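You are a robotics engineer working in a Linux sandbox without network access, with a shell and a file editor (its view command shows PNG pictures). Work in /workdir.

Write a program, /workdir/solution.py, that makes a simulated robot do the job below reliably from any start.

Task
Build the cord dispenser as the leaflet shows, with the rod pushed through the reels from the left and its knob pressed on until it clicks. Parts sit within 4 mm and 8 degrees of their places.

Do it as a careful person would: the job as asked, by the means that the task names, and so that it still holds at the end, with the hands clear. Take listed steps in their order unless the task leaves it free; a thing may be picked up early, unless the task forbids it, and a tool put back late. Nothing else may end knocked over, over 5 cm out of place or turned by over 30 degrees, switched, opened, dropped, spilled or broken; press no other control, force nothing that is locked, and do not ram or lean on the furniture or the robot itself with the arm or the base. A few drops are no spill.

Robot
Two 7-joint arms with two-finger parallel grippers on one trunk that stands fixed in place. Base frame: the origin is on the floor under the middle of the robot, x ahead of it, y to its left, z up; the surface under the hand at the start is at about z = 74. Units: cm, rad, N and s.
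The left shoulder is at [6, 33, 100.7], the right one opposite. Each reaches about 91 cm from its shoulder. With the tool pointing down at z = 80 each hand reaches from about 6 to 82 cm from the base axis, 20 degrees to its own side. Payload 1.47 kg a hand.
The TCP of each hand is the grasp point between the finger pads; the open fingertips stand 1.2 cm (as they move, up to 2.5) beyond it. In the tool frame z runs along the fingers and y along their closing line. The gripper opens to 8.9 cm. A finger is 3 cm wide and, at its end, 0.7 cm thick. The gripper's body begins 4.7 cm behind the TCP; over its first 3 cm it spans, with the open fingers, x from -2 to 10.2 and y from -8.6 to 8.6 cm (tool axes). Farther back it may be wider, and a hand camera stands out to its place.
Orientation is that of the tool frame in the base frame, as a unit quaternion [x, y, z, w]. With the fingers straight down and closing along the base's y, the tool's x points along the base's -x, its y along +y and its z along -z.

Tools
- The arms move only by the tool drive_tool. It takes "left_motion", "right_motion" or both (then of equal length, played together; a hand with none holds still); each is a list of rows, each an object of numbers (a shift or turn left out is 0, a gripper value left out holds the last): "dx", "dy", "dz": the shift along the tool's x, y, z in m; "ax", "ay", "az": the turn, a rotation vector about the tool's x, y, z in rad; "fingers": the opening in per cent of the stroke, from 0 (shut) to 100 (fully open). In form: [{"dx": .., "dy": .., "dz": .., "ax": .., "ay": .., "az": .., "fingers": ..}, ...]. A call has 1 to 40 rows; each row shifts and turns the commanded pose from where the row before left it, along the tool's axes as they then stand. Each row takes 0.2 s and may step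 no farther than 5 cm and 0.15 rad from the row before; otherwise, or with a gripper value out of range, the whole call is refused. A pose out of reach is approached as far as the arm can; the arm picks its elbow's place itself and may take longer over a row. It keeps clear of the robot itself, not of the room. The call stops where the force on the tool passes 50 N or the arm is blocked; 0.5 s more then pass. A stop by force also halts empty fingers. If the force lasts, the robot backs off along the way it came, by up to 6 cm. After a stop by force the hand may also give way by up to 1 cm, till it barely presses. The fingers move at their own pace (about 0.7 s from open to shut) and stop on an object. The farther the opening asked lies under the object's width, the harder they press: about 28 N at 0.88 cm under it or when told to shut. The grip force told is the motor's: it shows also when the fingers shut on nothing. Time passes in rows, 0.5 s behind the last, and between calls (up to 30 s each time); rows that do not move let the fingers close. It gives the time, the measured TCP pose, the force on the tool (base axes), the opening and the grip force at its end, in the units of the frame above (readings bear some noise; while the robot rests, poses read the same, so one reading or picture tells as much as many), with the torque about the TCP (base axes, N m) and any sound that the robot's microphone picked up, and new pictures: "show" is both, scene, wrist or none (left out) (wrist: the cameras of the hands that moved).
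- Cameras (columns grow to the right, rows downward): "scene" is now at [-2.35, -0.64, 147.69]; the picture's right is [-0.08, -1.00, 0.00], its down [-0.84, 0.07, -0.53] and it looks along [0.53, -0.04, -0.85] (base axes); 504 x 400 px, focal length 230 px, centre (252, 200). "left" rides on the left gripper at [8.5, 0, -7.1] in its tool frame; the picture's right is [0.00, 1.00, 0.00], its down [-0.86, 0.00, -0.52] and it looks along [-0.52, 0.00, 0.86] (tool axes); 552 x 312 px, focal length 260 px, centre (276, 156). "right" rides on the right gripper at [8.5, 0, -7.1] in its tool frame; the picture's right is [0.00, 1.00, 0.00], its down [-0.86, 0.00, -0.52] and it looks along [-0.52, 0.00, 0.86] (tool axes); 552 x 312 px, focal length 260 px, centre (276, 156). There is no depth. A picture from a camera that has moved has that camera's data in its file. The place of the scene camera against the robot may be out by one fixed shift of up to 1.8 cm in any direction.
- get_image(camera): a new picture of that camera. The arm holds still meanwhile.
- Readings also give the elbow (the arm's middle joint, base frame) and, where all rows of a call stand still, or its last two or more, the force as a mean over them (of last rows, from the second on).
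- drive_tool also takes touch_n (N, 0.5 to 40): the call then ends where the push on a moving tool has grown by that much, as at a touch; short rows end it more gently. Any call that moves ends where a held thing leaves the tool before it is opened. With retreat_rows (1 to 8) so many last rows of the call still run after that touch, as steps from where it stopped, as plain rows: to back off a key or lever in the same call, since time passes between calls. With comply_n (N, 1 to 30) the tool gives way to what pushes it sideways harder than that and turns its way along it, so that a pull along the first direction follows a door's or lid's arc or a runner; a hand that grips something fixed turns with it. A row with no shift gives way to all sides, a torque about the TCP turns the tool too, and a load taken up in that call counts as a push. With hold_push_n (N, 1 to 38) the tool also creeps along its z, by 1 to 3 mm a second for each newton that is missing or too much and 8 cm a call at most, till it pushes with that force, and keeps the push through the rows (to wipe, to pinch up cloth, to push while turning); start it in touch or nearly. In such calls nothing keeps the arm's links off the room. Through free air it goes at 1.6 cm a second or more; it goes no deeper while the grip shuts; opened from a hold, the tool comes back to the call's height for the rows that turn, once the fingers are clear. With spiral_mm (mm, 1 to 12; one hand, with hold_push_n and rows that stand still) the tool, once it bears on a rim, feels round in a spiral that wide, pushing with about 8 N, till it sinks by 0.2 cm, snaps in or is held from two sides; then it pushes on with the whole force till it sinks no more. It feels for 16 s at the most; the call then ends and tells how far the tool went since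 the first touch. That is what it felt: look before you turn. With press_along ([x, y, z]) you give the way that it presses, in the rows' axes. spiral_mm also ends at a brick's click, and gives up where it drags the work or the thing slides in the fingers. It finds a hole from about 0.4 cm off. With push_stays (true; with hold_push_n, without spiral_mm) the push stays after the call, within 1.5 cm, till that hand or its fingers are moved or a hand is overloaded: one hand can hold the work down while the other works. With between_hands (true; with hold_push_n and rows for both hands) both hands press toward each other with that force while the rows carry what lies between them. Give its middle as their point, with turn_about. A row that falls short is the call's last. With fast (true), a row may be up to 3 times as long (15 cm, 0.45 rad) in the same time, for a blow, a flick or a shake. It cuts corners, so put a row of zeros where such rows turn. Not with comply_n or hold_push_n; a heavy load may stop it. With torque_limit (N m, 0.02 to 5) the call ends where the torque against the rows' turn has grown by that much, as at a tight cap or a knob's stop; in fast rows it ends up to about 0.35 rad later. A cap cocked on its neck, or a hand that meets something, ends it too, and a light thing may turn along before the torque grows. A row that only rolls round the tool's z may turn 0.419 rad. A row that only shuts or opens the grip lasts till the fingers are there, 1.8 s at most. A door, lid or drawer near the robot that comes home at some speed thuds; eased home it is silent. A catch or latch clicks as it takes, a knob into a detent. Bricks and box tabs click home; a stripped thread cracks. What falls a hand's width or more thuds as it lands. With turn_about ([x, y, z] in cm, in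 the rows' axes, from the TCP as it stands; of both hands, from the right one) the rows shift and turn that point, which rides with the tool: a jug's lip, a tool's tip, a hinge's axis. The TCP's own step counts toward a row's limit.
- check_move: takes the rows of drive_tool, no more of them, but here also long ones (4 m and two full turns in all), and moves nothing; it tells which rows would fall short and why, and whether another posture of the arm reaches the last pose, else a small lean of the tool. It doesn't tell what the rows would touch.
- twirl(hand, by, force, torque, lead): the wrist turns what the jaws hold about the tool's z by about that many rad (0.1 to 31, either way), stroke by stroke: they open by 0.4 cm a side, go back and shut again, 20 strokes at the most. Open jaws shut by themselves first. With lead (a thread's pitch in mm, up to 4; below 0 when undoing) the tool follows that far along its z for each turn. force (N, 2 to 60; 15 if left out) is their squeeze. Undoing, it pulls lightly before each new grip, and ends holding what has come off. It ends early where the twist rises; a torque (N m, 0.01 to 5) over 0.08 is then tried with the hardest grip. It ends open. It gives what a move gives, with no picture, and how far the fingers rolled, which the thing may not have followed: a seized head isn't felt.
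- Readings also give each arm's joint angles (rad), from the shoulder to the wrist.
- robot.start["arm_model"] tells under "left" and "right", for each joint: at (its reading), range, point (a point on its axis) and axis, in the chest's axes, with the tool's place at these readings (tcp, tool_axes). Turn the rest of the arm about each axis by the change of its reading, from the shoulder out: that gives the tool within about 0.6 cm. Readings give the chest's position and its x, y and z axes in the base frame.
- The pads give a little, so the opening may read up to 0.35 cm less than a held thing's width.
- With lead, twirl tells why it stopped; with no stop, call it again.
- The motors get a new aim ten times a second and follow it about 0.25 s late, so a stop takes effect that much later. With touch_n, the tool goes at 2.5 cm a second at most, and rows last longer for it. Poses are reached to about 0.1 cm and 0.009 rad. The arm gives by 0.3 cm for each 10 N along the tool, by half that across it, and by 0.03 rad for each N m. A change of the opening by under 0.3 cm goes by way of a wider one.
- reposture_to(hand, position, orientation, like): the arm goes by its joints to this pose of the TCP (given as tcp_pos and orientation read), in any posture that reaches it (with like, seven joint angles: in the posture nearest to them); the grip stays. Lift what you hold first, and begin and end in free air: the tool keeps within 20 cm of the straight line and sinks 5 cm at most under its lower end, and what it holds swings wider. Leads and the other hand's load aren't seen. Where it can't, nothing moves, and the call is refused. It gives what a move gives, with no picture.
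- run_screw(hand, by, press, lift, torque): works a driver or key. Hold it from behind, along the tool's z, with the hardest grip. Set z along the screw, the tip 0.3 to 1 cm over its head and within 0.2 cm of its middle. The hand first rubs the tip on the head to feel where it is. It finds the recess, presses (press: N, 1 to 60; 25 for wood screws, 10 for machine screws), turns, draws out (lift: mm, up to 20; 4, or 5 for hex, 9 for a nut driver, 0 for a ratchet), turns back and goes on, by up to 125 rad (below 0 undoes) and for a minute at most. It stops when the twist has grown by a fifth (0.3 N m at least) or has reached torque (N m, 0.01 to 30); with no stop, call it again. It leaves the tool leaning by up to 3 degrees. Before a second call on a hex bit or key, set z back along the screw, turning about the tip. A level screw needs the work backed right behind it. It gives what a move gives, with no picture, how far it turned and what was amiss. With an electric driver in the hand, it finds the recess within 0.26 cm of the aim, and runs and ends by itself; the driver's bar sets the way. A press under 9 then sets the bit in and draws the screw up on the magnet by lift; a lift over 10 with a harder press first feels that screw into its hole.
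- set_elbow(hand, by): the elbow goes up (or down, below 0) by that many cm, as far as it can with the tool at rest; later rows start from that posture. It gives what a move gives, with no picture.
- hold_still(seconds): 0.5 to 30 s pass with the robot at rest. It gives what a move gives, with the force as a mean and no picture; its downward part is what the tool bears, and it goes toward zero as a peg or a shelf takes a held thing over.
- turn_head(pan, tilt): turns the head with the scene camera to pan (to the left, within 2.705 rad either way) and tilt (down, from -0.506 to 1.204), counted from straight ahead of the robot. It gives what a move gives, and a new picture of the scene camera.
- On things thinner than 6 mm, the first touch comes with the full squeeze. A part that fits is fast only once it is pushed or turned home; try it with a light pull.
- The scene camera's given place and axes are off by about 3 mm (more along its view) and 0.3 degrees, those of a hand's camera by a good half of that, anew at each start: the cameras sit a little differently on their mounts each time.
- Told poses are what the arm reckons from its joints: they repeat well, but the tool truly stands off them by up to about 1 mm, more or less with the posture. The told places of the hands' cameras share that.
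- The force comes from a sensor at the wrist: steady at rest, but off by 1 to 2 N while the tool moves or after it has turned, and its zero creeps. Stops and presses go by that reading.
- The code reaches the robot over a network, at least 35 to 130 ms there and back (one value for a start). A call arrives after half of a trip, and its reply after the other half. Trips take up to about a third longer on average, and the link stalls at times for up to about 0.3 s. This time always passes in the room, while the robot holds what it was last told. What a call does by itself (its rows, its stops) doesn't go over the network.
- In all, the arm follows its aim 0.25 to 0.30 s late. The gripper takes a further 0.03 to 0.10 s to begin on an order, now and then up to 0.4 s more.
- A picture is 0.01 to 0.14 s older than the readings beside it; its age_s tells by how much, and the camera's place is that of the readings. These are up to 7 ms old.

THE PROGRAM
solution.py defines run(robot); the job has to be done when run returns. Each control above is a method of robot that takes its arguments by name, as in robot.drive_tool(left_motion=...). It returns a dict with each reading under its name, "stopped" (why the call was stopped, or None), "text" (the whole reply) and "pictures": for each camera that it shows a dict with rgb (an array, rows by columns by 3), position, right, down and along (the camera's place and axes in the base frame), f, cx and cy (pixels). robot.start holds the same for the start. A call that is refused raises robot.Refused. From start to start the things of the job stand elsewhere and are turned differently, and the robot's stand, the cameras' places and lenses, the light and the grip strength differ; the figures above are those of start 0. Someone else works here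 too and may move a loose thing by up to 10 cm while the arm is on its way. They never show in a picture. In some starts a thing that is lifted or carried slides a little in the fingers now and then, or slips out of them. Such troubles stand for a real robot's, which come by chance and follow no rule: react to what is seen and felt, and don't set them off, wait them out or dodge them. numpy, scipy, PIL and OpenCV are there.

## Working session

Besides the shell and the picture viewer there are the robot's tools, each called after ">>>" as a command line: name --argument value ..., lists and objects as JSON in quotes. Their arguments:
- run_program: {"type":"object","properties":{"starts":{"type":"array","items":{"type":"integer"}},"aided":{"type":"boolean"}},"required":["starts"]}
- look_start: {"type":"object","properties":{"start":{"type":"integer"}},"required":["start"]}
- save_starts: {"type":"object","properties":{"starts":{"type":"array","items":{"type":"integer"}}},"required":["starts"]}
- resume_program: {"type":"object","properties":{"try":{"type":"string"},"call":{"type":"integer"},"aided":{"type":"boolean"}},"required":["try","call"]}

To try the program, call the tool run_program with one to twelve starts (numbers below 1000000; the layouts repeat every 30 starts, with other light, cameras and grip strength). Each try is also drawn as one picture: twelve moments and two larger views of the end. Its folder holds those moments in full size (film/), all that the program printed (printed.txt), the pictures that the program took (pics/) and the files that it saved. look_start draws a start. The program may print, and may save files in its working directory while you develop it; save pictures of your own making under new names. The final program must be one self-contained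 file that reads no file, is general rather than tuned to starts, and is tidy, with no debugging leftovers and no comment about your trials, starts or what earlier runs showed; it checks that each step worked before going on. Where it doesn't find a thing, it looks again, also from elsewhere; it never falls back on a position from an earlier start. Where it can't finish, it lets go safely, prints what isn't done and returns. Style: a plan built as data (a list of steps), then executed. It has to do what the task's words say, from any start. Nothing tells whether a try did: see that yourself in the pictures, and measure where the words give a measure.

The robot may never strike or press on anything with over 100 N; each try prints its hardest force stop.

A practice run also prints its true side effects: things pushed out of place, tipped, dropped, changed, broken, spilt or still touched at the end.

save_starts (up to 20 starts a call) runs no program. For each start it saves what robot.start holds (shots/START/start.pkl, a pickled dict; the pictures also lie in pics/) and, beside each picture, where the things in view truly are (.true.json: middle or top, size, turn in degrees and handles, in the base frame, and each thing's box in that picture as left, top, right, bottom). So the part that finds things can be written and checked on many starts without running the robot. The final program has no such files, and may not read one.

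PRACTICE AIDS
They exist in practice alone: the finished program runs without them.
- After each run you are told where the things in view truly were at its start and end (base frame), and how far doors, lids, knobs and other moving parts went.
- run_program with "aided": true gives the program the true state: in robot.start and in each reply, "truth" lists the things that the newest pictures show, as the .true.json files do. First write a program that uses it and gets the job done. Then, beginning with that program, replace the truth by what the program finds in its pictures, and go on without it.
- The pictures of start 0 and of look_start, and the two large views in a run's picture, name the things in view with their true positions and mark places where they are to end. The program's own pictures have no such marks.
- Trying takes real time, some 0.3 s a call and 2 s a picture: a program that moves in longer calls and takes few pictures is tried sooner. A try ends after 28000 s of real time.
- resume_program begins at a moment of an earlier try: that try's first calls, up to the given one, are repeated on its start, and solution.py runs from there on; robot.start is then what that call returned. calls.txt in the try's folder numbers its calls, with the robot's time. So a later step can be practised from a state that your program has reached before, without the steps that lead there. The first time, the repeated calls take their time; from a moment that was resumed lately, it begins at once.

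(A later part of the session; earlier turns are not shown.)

```bash
cd /workdir && ls && wc -l dev/src/* dev/hooks.py
```

```text
all_truth.txt
dev
pics
runs
shots
solution.py
start0
tt.py
   91 dev/src/1_geometry.py
  178 dev/src/2_shapes.py
  287 dev/src/3_vision.py
  140 dev/src/4_arms.py
  119 dev/src/5_world.py
   45 dev/src/6_grips.py
  288 dev/src/7_hands.py
  176 dev/src/8_job.py
   98 dev/hooks.py
 1422 total
```

```bash
cd /workdir && cat dev/src/1_geometry.py dev/src/2_shapes.py
```

```text
"""Builds the cord dispenser: base, dividers, reels, rod, knob and comb, in the leaflet's order.

Lengths are in cm and angles in rad. A pose is a 4 x 4 matrix. Parts are found by fitting their
shapes to the pictures of the hand cameras, which are first calibrated on their own fingers.
"""
import collections
import functools
import itertools

import cv2
import numpy as np
from scipy.spatial import ConvexHull
from scipy.spatial.transform import Rotation

PI = np.pi
TABLE = 74.0
TABLE_AREA = ((15.0, 95.0), (-60.0, 52.0))
X, Y, Z = np.eye(3)


class Trouble(Exception):
    """A step did not work out and has to be tried again."""


# ---------------------------------------------------------------- poses

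def unit(v):
    return np.asarray(v, float) / np.linalg.norm(v)


def pose(position=(0, 0, 0), axes=np.eye(3)):
    out = np.eye(4)
    out[:3, :3], out[:3, 3] = axes, position
    return out


def shift(x=0.0, y=0.0, z=0.0):
    return pose((x, y, z))


def turn(axis, angle=1.0):
    return pose(axes=Rotation.from_rotvec(np.asarray(axis, float) * angle).as_matrix())


def inverse(a):
    return pose(-a[:3, :3].T @ a[:3, 3], a[:3, :3].T)


def apply(a, points):
    return np.asarray(points, float) @ a[:3, :3].T + a[:3, 3]


def turn_between(a, b):
    """The rotation vector, in the axes of a, that takes a to b."""
    return Rotation.from_matrix(a[:3, :3].T @ b[:3, :3]).as_rotvec()


def gap(a, b):
    return float(np.linalg.norm(a[:3, 3] - b[:3, 3]))


def alike(a, b, distance, angle):
    return gap(a, b) < distance and np.linalg.norm(turn_between(a, b)) < angle


def angle_between(u, v):
    return float(np.arccos(np.clip(unit(u) @ unit(v), -1, 1)))


def heading(a):
    return float(np.arctan2(a[1, 0], a[0, 0]))


def wrap(angle):
    return (angle + PI) % (2 * PI) - PI


def blend(a, b, share):
    between = a @ turn(turn_between(a, b), share)
    return pose(a[:3, 3] + share * (b[:3, 3] - a[:3, 3]), between[:3, :3])


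def frame(origin, z, x_hint):
    """The pose at origin with the given z axis and its x axis nearest to x_hint."""
    z = unit(z)
    y = unit(np.cross(z, x_hint))
    return pose(origin, np.column_stack([np.cross(y, z), y, z]))


DOWN = turn(Y, PI)


# ---------------------------------------------------------------- shapes

class Block:
    """A convex solid."""

    def __init__(self, corners):
        self.corners = np.asarray(corners, float)
        planes = ConvexHull(self.corners).equations
        self.planes = planes[np.unique(planes.round(4) + 0.0, axis=0, return_index=True)[1]]
        self.middle = self.corners.mean(0)
        self.radius = np.linalg.norm(self.corners - self.middle, axis=1).max()

    def distance(self, points):
        return (points @ self.planes[:, :3].T + self.planes[:, 3]).max(1)

    def outside(self, points):
        """How far all the points lie beyond one face."""
        return (points @ self.planes[:, :3].T + self.planes[:, 3]).min(0).max()

    def edges(self):
        on = np.abs(self.corners @ self.planes[:, :3].T + self.planes[:, 3]) < 1e-3
        return [(self.corners[i], self.corners[j]) for i, j in itertools.combinations(range(len(on)), 2)
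                if (on[i] & on[j]).sum() >= 2]

    def hides(self, points, eye, skin):
        start = points @ self.planes[:, :3].T + self.planes[:, 3] + skin
        rate = (eye - points) @ self.planes[:, :3].T + 1e-12
        enter = np.where(rate < 0, -start / rate, 0).max(1)
        leave = np.where(rate > 0, -start / rate, 1).min(1)
        return np.maximum(enter, 0) < np.minimum(leave, 1)


def box(xs, ys, zs):
    return Block(list(itertools.product(xs, ys, zs)))


def both(half, middle=0.0):
    return middle - half, middle + half


def line(a, b, spacing=0.35):
    """Rows of point and tangent along a straight edge."""
    a, b = np.asarray(a, float), np.asarray(b, float)
    count = max(2, int(np.linalg.norm(b - a) / spacing))
    share = (np.arange(count)[:, None] + 0.5) / count
    return np.hstack([a + share * (b - a), np.tile(unit(b - a), (count, 1))])


def ring(radius, z, count=0, place=np.eye(4)):
    """Rows of point and tangent along a circle round the z axis of place."""
    count = count or max(14, int(radius * 20))
    t = np.arange(count) * 2 * PI / count
    c, s, zero = np.cos(t), np.sin(t), np.zeros(count)
    return np.hstack([apply(place, np.c_[radius * c, radius * s, zero + z]), np.c_[-s, c, zero] @ place[:3, :3].T])


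class Shape:
    """Blocks with sharp edges, cones (z0, r0, z1, r1) round the z axis, and further visible edges."""

    def __init__(self, colour, blocks=(), cones=(), marks=(), stances=(), paint=None):
        self.colour, self.cones, self.stances = colour, cones, stances
        edges = list(marks)
        for block in blocks:
            rows = np.vstack([line(a, b) for a, b in block.edges()])
            for other in blocks:
                if other is not block:
                    rows = rows[other.distance(rows[:, :3]) > 0.01]
            edges.append(rows)
        self.edges = np.vstack(edges)
        self.blocks = list(blocks) + [Block(np.vstack([ring(r0, z0, 16), ring(r1, z1, 16)])[:, :3])
                                      for z0, r0, z1, r1 in cones]
        self.corners = np.vstack([block.corners for block in self.blocks])
        self.middle = (self.corners.min(0) + self.corners.max(0)) / 2
        self.radius = np.linalg.norm(self.corners - self.middle, axis=1).max()
        self.paint = paint or [block.corners for block in self.blocks]
        self.painted = ConvexHull(np.vstack(self.paint)).area / 4

    def outline(self, eye):
        """All edges, with the cones' contours as seen from eye."""
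        rows = [self.edges]
        away = max(np.hypot(eye[0], eye[1]), 1e-6)
        toward = np.array([eye[0], eye[1], 0]) / away
        for z0, r0, z1, r1 in self.cones:
            cos = (r0 + (r1 - r0) * (eye[2] - z0) / (z1 - z0)) / away
            if abs(cos) < 1:
                for side in (1, -1):
                    out = cos * toward + side * np.sqrt(1 - cos * cos) * np.cross(Z, toward)
                    rows.append(line(z0 * Z + r0 * out, z1 * Z + r1 * out, 0.25))
        return np.vstack(rows)


# The base's x points to its right, y to its back and z up from the table.
AXLE_Y, AXLE_Z = 1.15, 4.9
PLATE_Z, WALL_X, WALL_Z, RAIL_Y, RAIL_Z = 1.4, 7.0, 6.2, 3.7, 3.3
SLOT_X, BAY_X, PIN_X, PIN_Y = 2.15, 4.27, 6.4, -4.25
REEL_R, REEL_W, REEL_Z = 2.8, 3.0, 4.6
ROD_LENGTH, KNOB_R, KNOB_LENGTH = 15.6, 1.1, 2.2
ALONG_AXLE = shift(0, AXLE_Y, AXLE_Z) @ turn(Y, PI / 2)
UPRIGHT = np.eye(4)


def base_shape():
    blocks, marks = [box(both(8.5), both(5.65), (0.15, PLATE_Z))], []
    for s in (1, -1):
        blocks.append(box((6 * s, WALL_X * s), both(RAIL_Y, AXLE_Y), (PLATE_Z, WALL_Z)))
        blocks.append(box(both(6), (AXLE_Y + 2.9 * s, AXLE_Y + RAIL_Y * s), (PLATE_Z, RAIL_Z)))
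        for span in ((-6, -SLOT_X - 0.44), both(SLOT_X - 0.44), (SLOT_X + 0.44, 6)):
            blocks.append(Block([(x, AXLE_Y + y * s, z) for x in span
                                 for y, z in ((0.97, 1.48), (2.9, 1.48), (2.9, RAIL_Z))]))
        marks += [ring(0.54, 6 * s, place=ALONG_AXLE), ring(0.68, WALL_X * s, place=ALONG_AXLE)]
    return Shape("wood", blocks, marks=marks, stances=[(UPRIGHT, 2 * PI)])


def divider_shape():
    spans = (((-2.85, -0.8), 3.7), ((-0.8, 0.8), 2.3), ((0.8, 2.85), 3.7))
    return Shape("teal", [box(both(0.4), ys, (0, top)) for ys, top in spans],
                 stances=[(UPRIGHT, PI), (shift(z=0.4) @ turn(Y, PI / 2), 2 * PI)])


def comb_shape():
    teeth = [box((a * s, b * s), both(0.8), (2, 3)) for a, b in ((0.3, 3.95), (4.55, 5.5)) for s in (1, -1)]
    holes = [ring(0.34, z, place=shift(PIN_X * s)) for s in (1, -1) for z in (0, 2)]
    return Shape("teal", [box(both(7.4), both(0.8), (0, 2))] + teeth, marks=holes,
                 stances=[(UPRIGHT, PI), (shift(z=0.8) @ turn(X, PI / 2), 2 * PI), (shift(z=3) @ turn(X, PI), PI)])


def reel_shape(colour):
    half = REEL_W / 2
    faces = [ring(r, z) for r in (REEL_R, 2.35, 1.11, 0.69) for z in both(half)]
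    cones = [(-half, REEL_R, 0.2 - half, REEL_R), (0.2 - half, 2.6, half - 0.2, 2.6), (half - 0.2, REEL_R, half, REEL_R)]
    paint = [np.vstack([ring(2.5, z, 16) for z in both(half - 0.1)])[:, :3]]
    return Shape(colour, cones=cones, marks=faces, paint=paint,
                 stances=[(shift(z=half), 0), (shift(z=REEL_R) @ turn(Y, PI / 2), PI)])


def knob_shape(cones=(), marks=(), stances=()):
    """The knob and the rod's head have their open face at z = 0 and their closed end below it."""
    own = [(-KNOB_LENGTH, 0.82, -1.85, KNOB_R), (-1.85, KNOB_R, 0, KNOB_R)]
    rims = [ring(0.82, -KNOB_LENGTH), ring(KNOB_R, -1.85), ring(KNOB_R, 0)]
    return Shape("brown", cones=own + list(cones), marks=rims + list(marks), stances=stances,
                 paint=[np.vstack(rims)[:, :3]])


def leaflet_print():
    """Points on the leaflet's leaning sheet, and for each whether a strongly coloured drawing covers it."""
    drawings = (((-19, -11), (16.5, 21)), ((-7.5, -2.5), (17.5, 22.5)), ((2, 7.5), (19.2, 22.5)),
                ((-14.7, -12.6), (4.8, 7)), ((-12.6, -10.4), (11.4, 13.4)), ((-7.2, -1), (4.9, 7.3)),
                ((1.3, 9.2), (4.3, 9.2)), ((11, 19.5), (3.6, 9.2)))
    grid = list(itertools.product(np.arange(-22, 23, 1.7), np.arange(0.5, 24, 1.7)))
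    drawn = [any(a < u < b and c < v < d for (a, b), (c, d) in drawings) for u, v in grid]
    return apply(shift(0, -9.15, 0.68) @ turn(X, 1.05), [(u, v, 0) for u, v in grid]), np.array(drawn)


def leaflet_shape():
    section = ((-10.3, 0), (-10.3, 1), (4.8, 27.5), (6.5, 27.5), (10, 0))
    return Shape("print", [Block([(x, y, z) for x in both(22) for y, z in section])])


SHAPES = {
    "base": base_shape(),
    "red reel": reel_shape("red"),
    "yellow reel": reel_shape("yellow"),
    "blue reel": reel_shape("blue"),
    "yellow case": Shape("yellow", [box(both(3.8), both(2.3), (0, 1.7))], stances=[(UPRIGHT, PI)]),
    "green case": Shape("green", [box(both(3.8), both(2.3), (0, 1.7))], stances=[(UPRIGHT, PI)]),
    "comb": comb_shape(),
    "rest": Shape("brown", [box(both(7.5), both(5.5), (0, 0.8))], stances=[(UPRIGHT, 2 * PI)]),
    "first divider": divider_shape(),
    "second divider": divider_shape(),
    "rod": knob_shape([(0, 0.49, ROD_LENGTH - 0.7, 0.49), (ROD_LENGTH - 0.7, 0.49, ROD_LENGTH, 0.18)],
                      [ring(0.18, ROD_LENGTH, 8)], [(shift(z=KNOB_R) @ turn(Y, PI / 2 + 0.04), 2 * PI)]),
    "knob": knob_shape(stances=[(DOWN, 0)]),
    "leaflet": leaflet_shape(),
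}
ON_REST = {"first divider": shift(3.5, -2.27, 0.8), "second divider": shift(-3.5, -2.27, 0.8),
           "rod": shift(-7.9, 3.7, 2.7) @ turn(Y, PI / 2)}
```

```bash
cd /workdir && cat dev/src/3_vision.py dev/src/4_arms.py
```

```text
# ---------------------------------------------------------------- pictures

CAMERA_MOUNT = pose((8.5, 0, -7.056), Rotation.from_rotvec((-0.4258, -0.4258, 1.5277)).as_matrix())

# Hue range in degrees and the saturation from which a pixel counts half.
COLOURS = {"wood": (22, 38, 0.28), "brown": (8, 34, 0.24), "red": (-18, 10, 0.36), "yellow": (38, 60, 0.45),
           "green": (105, 155, 0.28), "teal": (163, 200, 0.24), "blue": (208, 240, 0.28), "print": (-30, 330, 0.36)}

ON_TABLE = np.array([3, 3, 0.1, 0.003, 0.003, 0.5])
LOOSE = np.array([1, 1, 1, 0.25, 0.25, 0.25])
IN_FINGERS = np.array([0.6, 0.03, 0.6, 0.012, 0.2, 0.012])


def fingertip(opening):
    """How far the fingertips stand beyond the TCP."""
    return float(np.interp(opening, (0, 1.8, 3.6, 5.3, 6.2, 7.1, 8, 8.9), (2.45, 2.5, 2.43, 2.24, 2.06, 1.83, 1.55, 1.2)))


@functools.cache
def finger_blocks(opening):
    tip, half, blocks = fingertip(opening), opening / 2, []
    for s in (1, -1):
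        blocks.append(box(both(1.5), (half * s, (half + 0.75) * s), (tip - 5.2, tip)))
        blocks.append(box(both(0.9), (half * s + 0.1 * s, (half + 1.4) * s), (tip - 5.5, tip - 2.3)))
        blocks.append(Block([(x, y * s, z) for x in both(1.9) for y, z in (
            (half + 0.3, tip - 4.9), (half + 1.9, tip - 4.9), (half + 4.1, tip - 7), (half + 4.1, -10), (0.3, -10))]))
    return blocks


class View:
    """A picture with its camera's pose and the solids (pose, blocks) that stand in front of things."""

    def __init__(self, picture, camera, screens=()):
        self.rgb = np.asarray(picture["rgb"])
        self.camera, self.eye, self.screens = camera, camera[:3, 3], list(screens)
        self.focal, self.centre = picture["f"], np.array([picture["cx"], picture["cy"]]) - 0.5
        self.height, self.width = self.rgb.shape[:2]
        self.smooth = cv2.GaussianBlur(self.rgb.astype(np.float32), (0, 0), 0.6)
        self.open = self.uncovered(self.screens)
        top, low = self.smooth.max(2), self.smooth.min(2)
        grey = self.smooth[(top - low < 0.35 * top) & (top > 45) & (top < 245) & self.open]
        if len(grey) < 500:
            grey = np.full((1, 3), 128.0)
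        self.level = float(np.median(grey))
        tint = np.median(grey / grey.mean(1, keepdims=True), axis=0).astype(np.float32)
        self.hsv = cv2.cvtColor(self.smooth / tint, cv2.COLOR_RGB2HSV)
        self.masks = {}

    def project(self, points):
        local = (points - self.eye) @ self.camera[:3, :3]
        return local[:, :2] / np.maximum(local[:, 2:], 0.5) * self.focal + self.centre

    def on_level(self, pixels, z):
        """Where the rays through these pixels meet the height z."""
        rays = np.c_[(np.atleast_2d(pixels) - self.centre) / self.focal, np.ones(len(np.atleast_2d(pixels)))]
        rays = rays @ self.camera[:3, :3].T
        return self.eye + rays * (z - self.eye[2]) / np.minimum(rays[:, 2:], -0.02)

    def within(self, pixels, margin=2):
        return ((pixels >= margin) & (pixels < np.array([self.width, self.height]) - 1 - margin)).all(1)

    def shows(self, shape, place):
        """The share of a shape that lies in the picture and clear of the hands."""
        points = apply(place, shape.edges[:, :3])
        pixels = self.project(points)
        columns, rows = pixels[self.within(pixels) & ((points - self.eye) @ self.camera[:3, 2] > 2)].astype(int).T
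        return self.open[rows, columns].sum() / len(points)

    def draw(self, place, corner_sets, scale=1.0):
        canvas = np.zeros((int(self.height * scale), int(self.width * scale)), np.uint8)
        for corners in corner_sets:
            points = apply(place, corners)
            if ((points - self.eye) @ self.camera[:3, 2]).max() > 1:
                pixels = ((self.project(points) + 0.5) * scale - 0.5) * 8
                cv2.fillConvexPoly(canvas, cv2.convexHull(np.round(pixels).astype(np.int32)), 1, shift=3)
        return canvas

    def uncovered(self, solids):
        covered = np.zeros((self.height, self.width), np.uint8)
        for place, blocks in solids:
            covered |= self.draw(place, [block.corners for block in blocks])
        return cv2.dilate(covered, np.ones((3, 3), np.uint8)) == 0

    def mask(self, colour):
        """How much each pixel is of this colour, from 0 to 1."""
        if colour not in self.masks:
            low, high, strength = COLOURS[colour]
            hue, saturation, value = np.moveaxis(self.hsv, 2, 0)
            hue = (hue + 30) % 360 - 30
            self.masks[colour] = (np.clip(np.minimum(hue - low, high - hue) / 4 + 0.5, 0, 1)
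                                  * np.clip((saturation - strength) / 0.16 + 0.5, 0, 1)
                                  * np.clip((value - 8) / 10, 0, 1)).astype(np.float32)
        return self.masks[colour]

    def edge_offsets(self, pixels, normals, reach):
        """Along each normal: the offset of the likeliest edge within reach, and its strength."""
        steps = np.arange(-reach - 1, reach + 1.01, 0.5)
        profile = 0
        for aside in (-1, 0, 1):
            at = pixels + aside * normals[:, ::-1] * (1, -1)
            grid = (at[:, None] + steps[None, :, None] * normals[:, None]).astype(np.float32)
            profile = profile + cv2.remap(self.smooth, grid[..., 0], grid[..., 1], cv2.INTER_LINEAR,
                                          borderMode=cv2.BORDER_REPLICATE) / 3
        slope = np.linalg.norm(profile[:, 2:] - profile[:, :-2], axis=2) * 110 / self.level
        steps = steps[1:-1]
        peak = (slope[:, 1:-1] >= slope[:, :-2]) & (slope[:, 1:-1] >= slope[:, 2:])
        best = (peak * np.sqrt(slope[:, 1:-1]) * np.exp(-0.5 * (steps[1:-1] / reach) ** 2)).argmax(1) + 1
        rows = np.arange(len(slope))
        a, b, c = (slope[rows, best + k] for k in (-1, 0, 1))
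        offsets = steps[best] + 0.5 * np.clip(0.5 * (a - c) / np.minimum(a - 2 * b + c, -1e-6), -1, 1)
        return offsets, peak[rows, best - 1] * np.clip((b - 2.5) / 9, 0, 1)


def hidden(points, eye, solids, skin):
    out = np.zeros(len(points), bool)
    for place, blocks in solids:
        back = inverse(place)
        local, local_eye = apply(back, points), apply(back, eye)
        for block in blocks:
            out |= block.hides(local, local_eye, skin)
    return out


def visible_edges(shape, place, view, others):
    """Rows of point and tangent, in the shape's frame, of the edges that the view shows."""
    rows = shape.outline(apply(inverse(place), view.eye))
    points = apply(place, rows[:, :3])
    keep = view.within(view.project(points)) & ((points - view.eye) @ view.camera[:3, 2] > 2)
    rows, points = rows[keep], points[keep]
    return rows[~(hidden(points, view.eye, [(place, shape.blocks)], 0.05)
                  | hidden(points, view.eye, list(others) + view.screens, -0.03))]


def edge_matches(rows, place, view, reach):
    points = apply(place, rows[:, :3])
    pixels = view.project(points)
    along = view.project(points + 0.01 * rows[:, 3:] @ place[:3, :3].T) - pixels
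    normals = along[:, ::-1] * (-1, 1) / (np.linalg.norm(along, axis=1, keepdims=True) + 1e-12)
    offsets, strength = view.edge_offsets(pixels, normals, reach)
    return pixels + offsets[:, None] * normals, normals, offsets, strength


def refine(shape, place, views, spread, axes=np.eye(3), others=(), reaches=(5, 3, 2, 1.5), anchor=None):
    """Moves the shape onto the views' edges. spread tells how far it may shift and turn along axes from anchor."""
    anchor = place if anchor is None else anchor
    for reach in reaches:
        matches = []
        for view in views:
            rows = visible_edges(shape, place, view, others)
            if len(rows) > 5:
                matches.append((view, rows[:, :3]) + edge_matches(rows, place, view, reach))
        for _ in range(3):
            middle = apply(place, shape.middle)
            drift = np.r_[(middle - apply(anchor, shape.middle)) @ axes,
                          anchor[:3, :3] @ turn_between(anchor, place) @ axes]
            normal, gradient = np.diag(spread ** -2.0), drift / spread ** 2
            for view, local, targets, normals, _, strength in matches:
                points = apply(place, local)
                seen = (points - view.eye) @ view.camera[:3, :3]
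                residual = ((view.project(points) - targets) * normals).sum(1)
                push = np.c_[normals, -(normals * seen[:, :2]).sum(1) / seen[:, 2]] * view.focal / seen[:, 2:]
                push = push @ view.camera[:3, :3].T
                jacobian = np.hstack([push @ axes, np.cross(points - middle, push) @ axes])
                weight = strength / (1 + (residual / max(0.5, reach / 3)) ** 2) * min(1, 60 / len(points)) / 0.3
                normal = normal + jacobian.T @ (jacobian * weight[:, None])
                gradient = gradient + jacobian.T @ (weight * residual)
            step = -np.linalg.solve(normal, gradient)
            place = pose(middle + axes @ step[:3]) @ turn(axes @ step[3:]) @ pose(-middle) @ place
    return place


def agreement(shape, place, view, others=()):
    """From 0 to 1: how well edges and colour in the view bear the shape out. None if too little of it shows."""
    rows = visible_edges(shape, place, view, others)
    if len(rows) < 0.12 * len(shape.edges):
        return None
    _, _, offsets, strength = edge_matches(rows, place, view, 3)
    edges = np.mean(strength / (1 + offsets ** 4))
    depth = np.linalg.norm(apply(place, shape.middle) - view.eye)
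    in_front = [(p, [b for b in blocks if np.linalg.norm(apply(p, b.middle) - view.eye) < depth]) for p, blocks in others]
    area = (view.draw(place, shape.paint) > 0) & view.open & view.uncovered(in_front)
    if area.sum() < 25:
        return None
    return float(edges * min(1.0, view.mask(shape.colour)[area].mean() / 0.55))


def outline_votes(shape, place, view, evidence, scale, reach):
    """Slides the shape's outline over the colour evidence: the best score and the place that gives it."""
    inside = view.draw(place, shape.paint, scale)
    if inside.sum() < 6:
        return -1.0, place
    x, y, w, h = cv2.boundingRect(inside)
    rim = max(2, int(0.12 * np.sqrt(inside.sum())))
    inside = np.pad(inside[y:y + h, x:x + w], rim)
    band = cv2.dilate(inside, np.ones((2 * rim + 1,) * 2, np.uint8)) - inside
    template = (inside / inside.sum() - 0.6 * band / band.sum()).astype(np.float32)
    pad = reach + rim
    window = cv2.copyMakeBorder(evidence, pad, pad, pad, pad, cv2.BORDER_CONSTANT)[y:y + h + 2 * pad, x:x + w + 2 * pad]
    _, score, _, best = cv2.minMaxLoc(cv2.matchTemplate(window, template, cv2.TM_CCORR))
    middle = apply(place, shape.middle)
    moved = view.on_level(view.project(middle[None]) + (np.array(best) - reach) / scale, middle[2])[0]
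    return score, pose(moved - middle) @ place


def colour_spots(shape, view, mask):
    """The middles of a mask's patches over the table, those nearest to the shape's size first."""
    count, _, stats, centres = cv2.connectedComponentsWithStats((mask > 0.5).astype(np.uint8))
    spots = []
    for area, centre in zip(stats[1:, cv2.CC_STAT_AREA], centres[1:]):
        spot = view.on_level(centre, TABLE + 1.5)[0]
        share = area * (np.linalg.norm(spot - view.eye) / view.focal) ** 2 / shape.painted
        if 0.12 < share < 12 and all(a < v < b for v, (a, b) in zip(spot, TABLE_AREA)):
            spots.append((abs(np.log(share)), spot))
    return [spot for _, spot in sorted(spots, key=lambda item: item[0])]


def candidates(shape, view, stances, others=(), keep=4):
    """Rough poses of a shape on the table, from the patches of its colour that no other thing explains."""
    free = view.open & view.uncovered(others)
    mask = view.mask(shape.colour) * free
    scale = 0.5 if shape.radius > 5 else 1.0
    evidence = cv2.resize(np.where(free, mask, 0.3).astype(np.float32), None, fx=scale, fy=scale,
                          interpolation=cv2.INTER_AREA)
    found, paint_middle = [], np.vstack(shape.paint).mean(0)
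    for spot, (stance, period) in itertools.product(colour_spots(shape, view, mask)[:5], stances):
        reach = int(min(0.6 * shape.radius, 5) * view.focal / np.linalg.norm(spot - view.eye) * scale) + 1
        for yaw in np.arange(0, period, PI / 18) if period else [0]:
            place = turn(Z, yaw) @ stance
            place = shift(*(spot - apply(place, paint_middle))[:2], TABLE) @ place
            found.append(outline_votes(shape, place, view, evidence, scale, reach))
    return distinct([place for score, place in sorted(found, key=lambda item: -item[0]) if score > 0.15], keep)


def distinct(places, keep):
    chosen = []
    for place in places:
        if len(chosen) < keep and all(gap(place, p) > 2 or np.linalg.norm(turn_between(place, p)) > 0.45 for p in chosen):
            chosen.append(place)
    return chosen


def find_leaflet(views, others):
    """The pose, facing the robot, at which the leaflet's drawings best explain the leftover colour, or None."""
    points, drawn = leaflet_print()
    masks = [cv2.GaussianBlur(view.mask("print"), (0, 0), 1.5) * view.uncovered(others) for view in views]

    def best_of(xs, ys, yaws):
        spots, found = np.array([(x, y, TABLE) for x in xs for y in ys]), []
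        for yaw in yaws:
            placed, votes = (spots[:, None] + apply(turn(Z, yaw), points)).reshape(-1, 3), 0
            for view, mask in zip(views, masks):
                pixels = view.project(placed).astype(np.float32).reshape(len(spots), -1, 2)
                seen, coloured = (cv2.remap(np.float32(image), pixels, None, cv2.INTER_NEAREST)
                                  for image in (view.open, mask * view.open))
                votes = votes + np.where(drawn, coloured - 0.2 * seen, -0.4 * coloured).sum(1)
            found.append((votes.max(), *spots[votes.argmax(), :2], yaw))
        return max(found)

    _, x, y, yaw = best_of(np.arange(56, 100, 2), np.arange(-26, 28, 2), np.arange(-0.4, 0.41, 0.1) - PI / 2)
    nearby = np.linspace(-1, 1, 7)
    votes, x, y, yaw = best_of(x + 1.5 * nearby, y + 1.5 * nearby, yaw + 0.08 * nearby)
    return shift(x, y, TABLE) @ turn(Z, yaw) if votes > 7 else None


def finger_edges(opening):
    """The edges that the fingers show against the background."""
    half, tip, rows = opening / 2, fingertip(opening) - 0.15, []
    for s in (1, -1):
        rows += [line((1.5, (half + 0.25) * s, tip), (1.5, (half + 0.68) * s, tip), 0.09),
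                 line((1.5, (half + 0.765) * s, tip - 0.15), (1.5, (half + 0.765) * s, tip - 2), 0.13),
                 line((1.1, half * s, tip), (-1.2, half * s, tip), 0.16),
                 line((-1.443, half * s, tip - 0.3), (-1.443, half * s, tip - 2.8), 0.17),
                 line((0.8, (half + 1.386) * s, tip - 2.6), (0.8, (half + 1.386) * s, tip - 4.4), 0.15)]
    return np.vstack(rows)


def camera_on_fingers(pictures, opening):
    """The camera's true pose in the tool frame, from pictures of the open fingers, and how well they fit."""
    fingers = Shape(None, cones=[(-9, 0.1, -8.9, 0.1)], marks=[finger_edges(opening)])
    fingers.middle = CAMERA_MOUNT[:3, 3]
    views = [View(picture, CAMERA_MOUNT) for picture in pictures]
    place = refine(fingers, UPRIGHT, views, np.array([0.4, 0.4, 0.4, 0.003, 0.003, 0.003]),
                   reaches=(12, 9, 6, 4, 3, 2, 1.5))
    fits = [edge_matches(fingers.edges, place, view, 3)[2:] for view in views]
    return inverse(place) @ CAMERA_MOUNT, float(np.mean([s / (1 + o ** 4) for o, s in fits]))



# ---------------------------------------------------------------- arms

STROKE = 8.88
HAND_BLOCKS = [box((2, 10.3), both(4.6), (-11, -4.7)), box(both(3.9), both(5.5), (-16, -9)),
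               box(both(5), both(5), (-32, -16))]


@functools.cache
def hand_blocks(opening):
    return finger_blocks(opening) + HAND_BLOCKS


class Arm:
    """One arm: its joints, its latest readings, the pose that it aims at and its camera's mount."""

    def __init__(self, name, start):
        model = start["arm_model"][name]
        chest = pose(start["chest position"], Rotation.from_matrix(np.transpose(start["chest axes"])).as_matrix())
        self.name, self.side = name, 1 if name == "left" else -1
        self.zero, self.limits = np.array(model["at"]), np.array(model["range"])
        self.points = apply(chest, model["point"])
        self.axes = np.array([unit(axis) for axis in model["axis"]]) @ chest[:3, :3].T
        self.home = chest @ pose(model["tcp"], Rotation.from_matrix(np.transpose(model["tool_axes"])).as_matrix())
        self.mount = CAMERA_MOUNT
        self.read(start)
        self.aim = self.tool

    def read(self, reply):
        self.tool = pose(reply[self.name + "_tcp_pos"], Rotation.from_quat(reply[self.name + "_orientation"]).as_matrix())
        self.opening = reply[self.name + "_opening"]
        self.force = np.array(reply[self.name + "_force"])
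        self.joints = np.array(reply[self.name + "_joint angles"])

    def chain(self, joints):
        """The tool's pose, and each joint's point and axis."""
        link, points, axes = np.eye(4), [], []
        for point, axis, angle in zip(self.points, self.axes, joints - self.zero):
            points.append(apply(link, point))
            axes.append(link[:3, :3] @ axis)
            spin = cv2.Rodrigues(axis * angle)[0]
            link = link @ pose(point - spin @ point, spin)
        return link @ self.home, np.array(points), np.array(axes)

    def solve_from(self, goal, joints):
        for step in range(45):
            tool, points, axes = self.chain(joints)
            error = np.r_[(goal[:3, 3] - tool[:3, 3]) / 30, tool[:3, :3] @ turn_between(tool, goal)]
            jacobian = np.vstack([np.cross(axes, tool[:3, 3] - points).T / 30, axes.T])
            solver = jacobian.T @ np.linalg.inv(jacobian @ jacobian.T + 1e-3 * np.eye(6))
            upright = -0.4 * joints[2] * np.eye(7)[2] * (step < 35)
            change = solver @ error + upright - solver @ jacobian @ upright
            if np.abs(change).max() < 2e-3:
                break
            joints = np.clip(joints + change * min(1, 0.5 / np.abs(change).max()),
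                             self.limits[:, 0] + 0.1, self.limits[:, 1] - 0.1)
        return joints if np.linalg.norm(error) < 0.01 else None

    def solve(self, goal):
        """Joint angles that reach the pose with the elbow up, or None."""
        reach = goal[:3, 3] - 27 * goal[:3, 2] - self.points[1]
        swing = np.arctan2(reach[1], reach[0])
        roll = wrap(heading(goal @ DOWN) - swing - PI)
        for last in (self.side * roll, 2, -2):
            joints = self.solve_from(goal, np.array([-self.side * swing, 0, 0, 2.2, 0, 1.0, last]))
            if joints is not None and abs(joints[2]) < 0.5:
                return joints
        return None


def path_through(start, waypoints, step, spin):
    path = [start]
    for goal in waypoints:
        first = path[-1]
        count = int(np.ceil(max(gap(first, goal) / step, np.linalg.norm(turn_between(first, goal)) / spin, 1e-3)))
        path += [blend(first, goal, (k + 1) / count) for k in range(count)]
    return path


def row_between(a, b, opening=None):
    values = np.r_[apply(inverse(a), b[:3, 3]) / 100, turn_between(a, b)]
    row = {key: float(value) for key, value in zip(("dx", "dy", "dz", "ax", "ay", "az"), values)}
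    if opening is not None:
        row["fingers"] = float(np.clip(100 * opening / STROKE, 0, 100))
    return row


class Body:
    """The robot's controls, with poses in place of rows."""

    def __init__(self, robot):
        self.robot = robot
        self.left, self.right = self.arms = Arm("left", robot.start), Arm("right", robot.start)

    def other(self, arm):
        return self.right if arm is self.left else self.left

    def call(self, control, **arguments):
        try:
            reply = getattr(self.robot, control)(**arguments)
        except self.robot.Refused as refusal:
            raise Trouble(f"the robot refused {control}: {refusal}")
        for arm in self.arms:
            arm.read(reply)
        return reply

    def drive(self, arm, waypoints, step=4.0, opening=None, still=0, **options):
        """Moves the tool in straight lines through the waypoints and gives the last reply."""
        path = path_through(arm.aim, waypoints, step, 0.14)
        path += path[-1:] * still
        while True:
            part, path = path[:41], path[40:]
            rows = [row_between(a, b, opening) for a, b in zip(part, part[1:])]
            reply = self.call("drive_tool", **{arm.name + "_motion": rows}, **options)
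            arm.aim = arm.tool if reply["stopped"] else self.held_to_readings(arm, part[-1])
            if reply["stopped"] or len(path) < 2:
                return reply

    @staticmethod
    def held_to_readings(arm, aim):
        """The tool comes to rest within half a millimetre of its aim, so a larger gap corrects the aim."""
        offset = np.clip(aim[:3, 3] - arm.tool[:3, 3], -0.06, 0.06)
        twist = np.clip(turn_between(arm.tool, aim), -0.006, 0.006)
        return pose(offset) @ arm.tool @ turn(twist)

    def move(self, arm, *waypoints, **options):
        """A move through free air, which has to arrive."""
        reply = self.drive(arm, waypoints, **options)
        if reply["stopped"] or not alike(arm.tool, waypoints[-1], 1, 0.06):
            raise Trouble(f"the {arm.name} hand did not get through ({reply['stopped'] or 'out of reach'})")
        return reply

    def reposture(self, arm, goal, joints):
        self.call("reposture_to", hand=arm.name, position=goal[:3, 3].tolist(), like=joints.tolist(),
                  orientation=Rotation.from_matrix(goal[:3, :3]).as_quat().tolist())
        arm.aim = self.held_to_readings(arm, goal)

    def set_fingers(self, arm, opening):
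        return self.drive(arm, [arm.aim], opening=opening, still=1)
```

```bash
cd /workdir && cat dev/src/5_world.py dev/src/6_grips.py
```

```text
# ---------------------------------------------------------------- what stands where

SURE, PLAUSIBLE, GONE = 0.58, 0.45, 0.3
WALL_GAP = 8.0


def separation(first, second):
    """A lower bound of the distance between two lists of solids (pose, blocks); below 0 where they overlap."""
    least = 5.0
    for (place_a, blocks_a), (place_b, blocks_b) in itertools.product(first, second):
        b_in_a, a_in_b = inverse(place_a) @ place_b, inverse(place_b) @ place_a
        middles = apply(b_in_a, [b.middle for b in blocks_b])
        radii = np.array([b.radius for b in blocks_b])
        for a in blocks_a:
            for k in np.flatnonzero(a.distance(middles) - radii < least):
                least = min(least, max(a.outside(apply(b_in_a, blocks_b[k].corners)),
                                       blocks_b[k].outside(apply(a_in_b, a.corners))))
    return least


def corners_of(solids):
    return np.vstack([apply(place, block.corners) for place, blocks in solids for block in blocks])


def lowest(solids):
    return corners_of(solids)[:, 2].min()


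class World:
    """Each known thing with its holder (None for the table, another thing's name or an arm) and its pose there."""

    def __init__(self, body):
        self.body, self.things = body, {name: ("rest", local) for name, local in ON_REST.items()}
        self.wall, self.fallen = max(arm.tool[1, 3] for arm in body.arms) + 14, set()

    def holder(self, name):
        return self.things[name][0] if name in self.things else "unknown"

    def place(self, name):
        holder, local = self.things[name]
        return local if holder is None else (holder.tool if isinstance(holder, Arm) else self.place(holder)) @ local

    def put(self, name, place, holder=None):
        anchor = UPRIGHT if holder is None else holder.tool if isinstance(holder, Arm) else self.place(holder)
        self.things[name] = (holder, inverse(anchor) @ place)

    def load(self, holder):
        """What a thing or an arm carries, with the poses there."""
        return {name: local for name, (carrier, local) in self.things.items() if carrier == holder}

    def known(self, name):
        holder = self.holder(name)
        return holder is None or isinstance(holder, Arm) or (holder != "unknown" and self.known(holder))

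    def solids(self, without=()):
        return [(self.place(name), SHAPES[name].blocks) for name in self.things
                if self.known(name) and name not in without and self.holder(name) not in without]

    def hands(self):
        return [(arm.tool, hand_blocks(arm.opening)) for arm in self.body.arms]

    def view(self, arm, picture):
        other = self.body.other(arm)
        screens = [(arm.tool, finger_blocks(arm.opening)), (other.tool, hand_blocks(other.opening))]
        return View(picture, arm.tool @ arm.mount, screens)

    def head_view(self, picture):
        axes = Rotation.from_matrix(np.column_stack([picture[key] for key in ("right", "down", "along")]))
        return View(picture, pose(picture["position"], axes.as_matrix()), self.hands())

    def room(self, solids, without=()):
        """How far these solids stay from the wall and from all other things."""
        return min(self.wall - corners_of(solids)[:, 1].max(), separation(solids, self.solids(without)))

    def fit(self, name, guess, view, spread=ON_TABLE, axes=np.eye(3), reaches=(5, 3, 2, 1.5)):
        """Fits a thing to the view from a guess: its score, None where it is out of sight, and its pose."""
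        shape, load = SHAPES[name], self.load(name)
        near = [(p, blocks) for p, blocks in self.solids([name]) if gap(p, guess) < 30]
        carried = [(guess @ local, SHAPES[part].blocks) for part, local in load.items()]
        place = refine(shape, guess, [view], spread, axes, near + carried, reaches)
        group = [(shape, place)] + [(SHAPES[part], place @ local) for part, local in load.items()]
        own, *others = [agreement(s, p, view, near + [(q, t.blocks) for t, q in group if q is not p]) for s, p in group]
        others = [score for score in others if score is not None]
        return (own if own is None or not others else max(own, (own + np.mean(others)) / 2)), place

    def search(self, name, view, fallen=False):
        """The best pose of a thing anywhere on the table in this view, with its score."""
        shape, best = SHAPES[name], (0.0, None)
        for guess in candidates(shape, view, shape.stances if fallen else shape.stances[:1], self.solids([name])):
            score, place = self.fit(name, guess, view)
            if (score or 0) > best[0] and view.shows(shape, place) > 0.6:
                best = (score, place)
        return best

    def follow(self, name, view, least=0.6):
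        """Confirms a thing of the table at its place, or finds it elsewhere, or forgets it. True if it was seen."""
        score, place = None, None
        if self.known(name) and view.shows(SHAPES[name], self.place(name)) > least:
            score, place = self.fit(name, self.place(name), view)
        if (score or 0) < SURE:
            found, elsewhere = self.search(name, view, name in self.fallen)
            if found > max(SURE, (score or 0) + 0.05):
                score, place = found, elsewhere
        if score is not None and score > PLAUSIBLE:
            self.put(name, place)
            return True
        if score is not None and score < GONE:
            del self.things[name]
        return False

    def observe(self, view):
        """Follows all that stands on the table and gives the names of what was seen."""
        seen = [name for name in SHAPES if name != "leaflet" and self.holder(name) in (None, "unknown")
                and self.follow(name, view)]
        if "rest" in seen:
            self.wall = max(self.wall, corners_of(self.solids(["leaflet"]))[:, 1].max() + WALL_GAP)
        return seen


# ---------------------------------------------------------------- grips and seats

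Grip = collections.namedtuple("Grip", "tool width")
Part = collections.namedtuple("Part", "seat likenesses grips helps")


def grips(tips, approach, closing, width, senses=(1, -1)):
    """Tool poses in a part's frame, with the middle of the fingertips at tips."""
    z = unit(approach)
    origin = np.asarray(tips) - z * fingertip(width)
    return [Grip(pose(origin, np.column_stack([np.cross(s * closing, z), s * closing, z])), width) for s in senses]


HALF_TURNS = [UPRIGHT, turn(Z, PI)]
SPINS = [turn(Z, angle) for angle in np.arange(24) * PI / 12]


def divider_part(x):
    helps = [grip for s in (1, -1) for grip in grips((0.22 * s, 0, 1.85), s * X, Z, 3.7)]
    return Part(shift(x, AXLE_Y, PLATE_Z), HALF_TURNS, grips((0, 0, 2.2), -Z, Y, 5.7), helps)


def reel_part(x):
    helps = [grip for s in (1, -1) for grip in grips((0, 0, 1.25 * s), s * Z, X, 2 * REEL_R)]
    return Part(shift(x, AXLE_Y, REEL_Z) @ turn(Y, PI / 2), SPINS + [spin @ DOWN for spin in SPINS],
                grips((0.8, 0, 0), X, Y, 2 * REEL_R), helps)


# Each part's seat in the base, the turns that leave it alike, the grips that fit it
# and the grips with which the other hand can pass it on.
PARTS = {
    "base": Part(UPRIGHT, [UPRIGHT], grips((0, AXLE_Y, 1.8), -Z, Y, 2 * RAIL_Y), []),
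    "first divider": divider_part(SLOT_X),
    "second divider": divider_part(-SLOT_X),
    "red reel": reel_part(-BAY_X),
    "yellow reel": reel_part(0),
    "blue reel": reel_part(BAY_X),
    "rod": Part(shift(-WALL_X) @ ALONG_AXLE, [UPRIGHT], grips((1, 0, 6), X + 0.27 * Z, Y, 1.0, [1]), []),
    "knob": Part(shift(WALL_X) @ ALONG_AXLE @ DOWN, SPINS,
                 grips((-0.8, 0, -0.88), Z - 0.47 * X, Y, 2 * KNOB_R, [1]), []),
    "comb": Part(shift(0, PIN_Y, PLATE_Z), HALF_TURNS, grips((0, 0, 2.0), -Z, Y, 1.6),
                 [grip for s in (1, -1) for x in (4.2, -4.2) for grip in grips((x, 0.6 * s, 1.5), s * Y, Z, 3.0)]),
}
```

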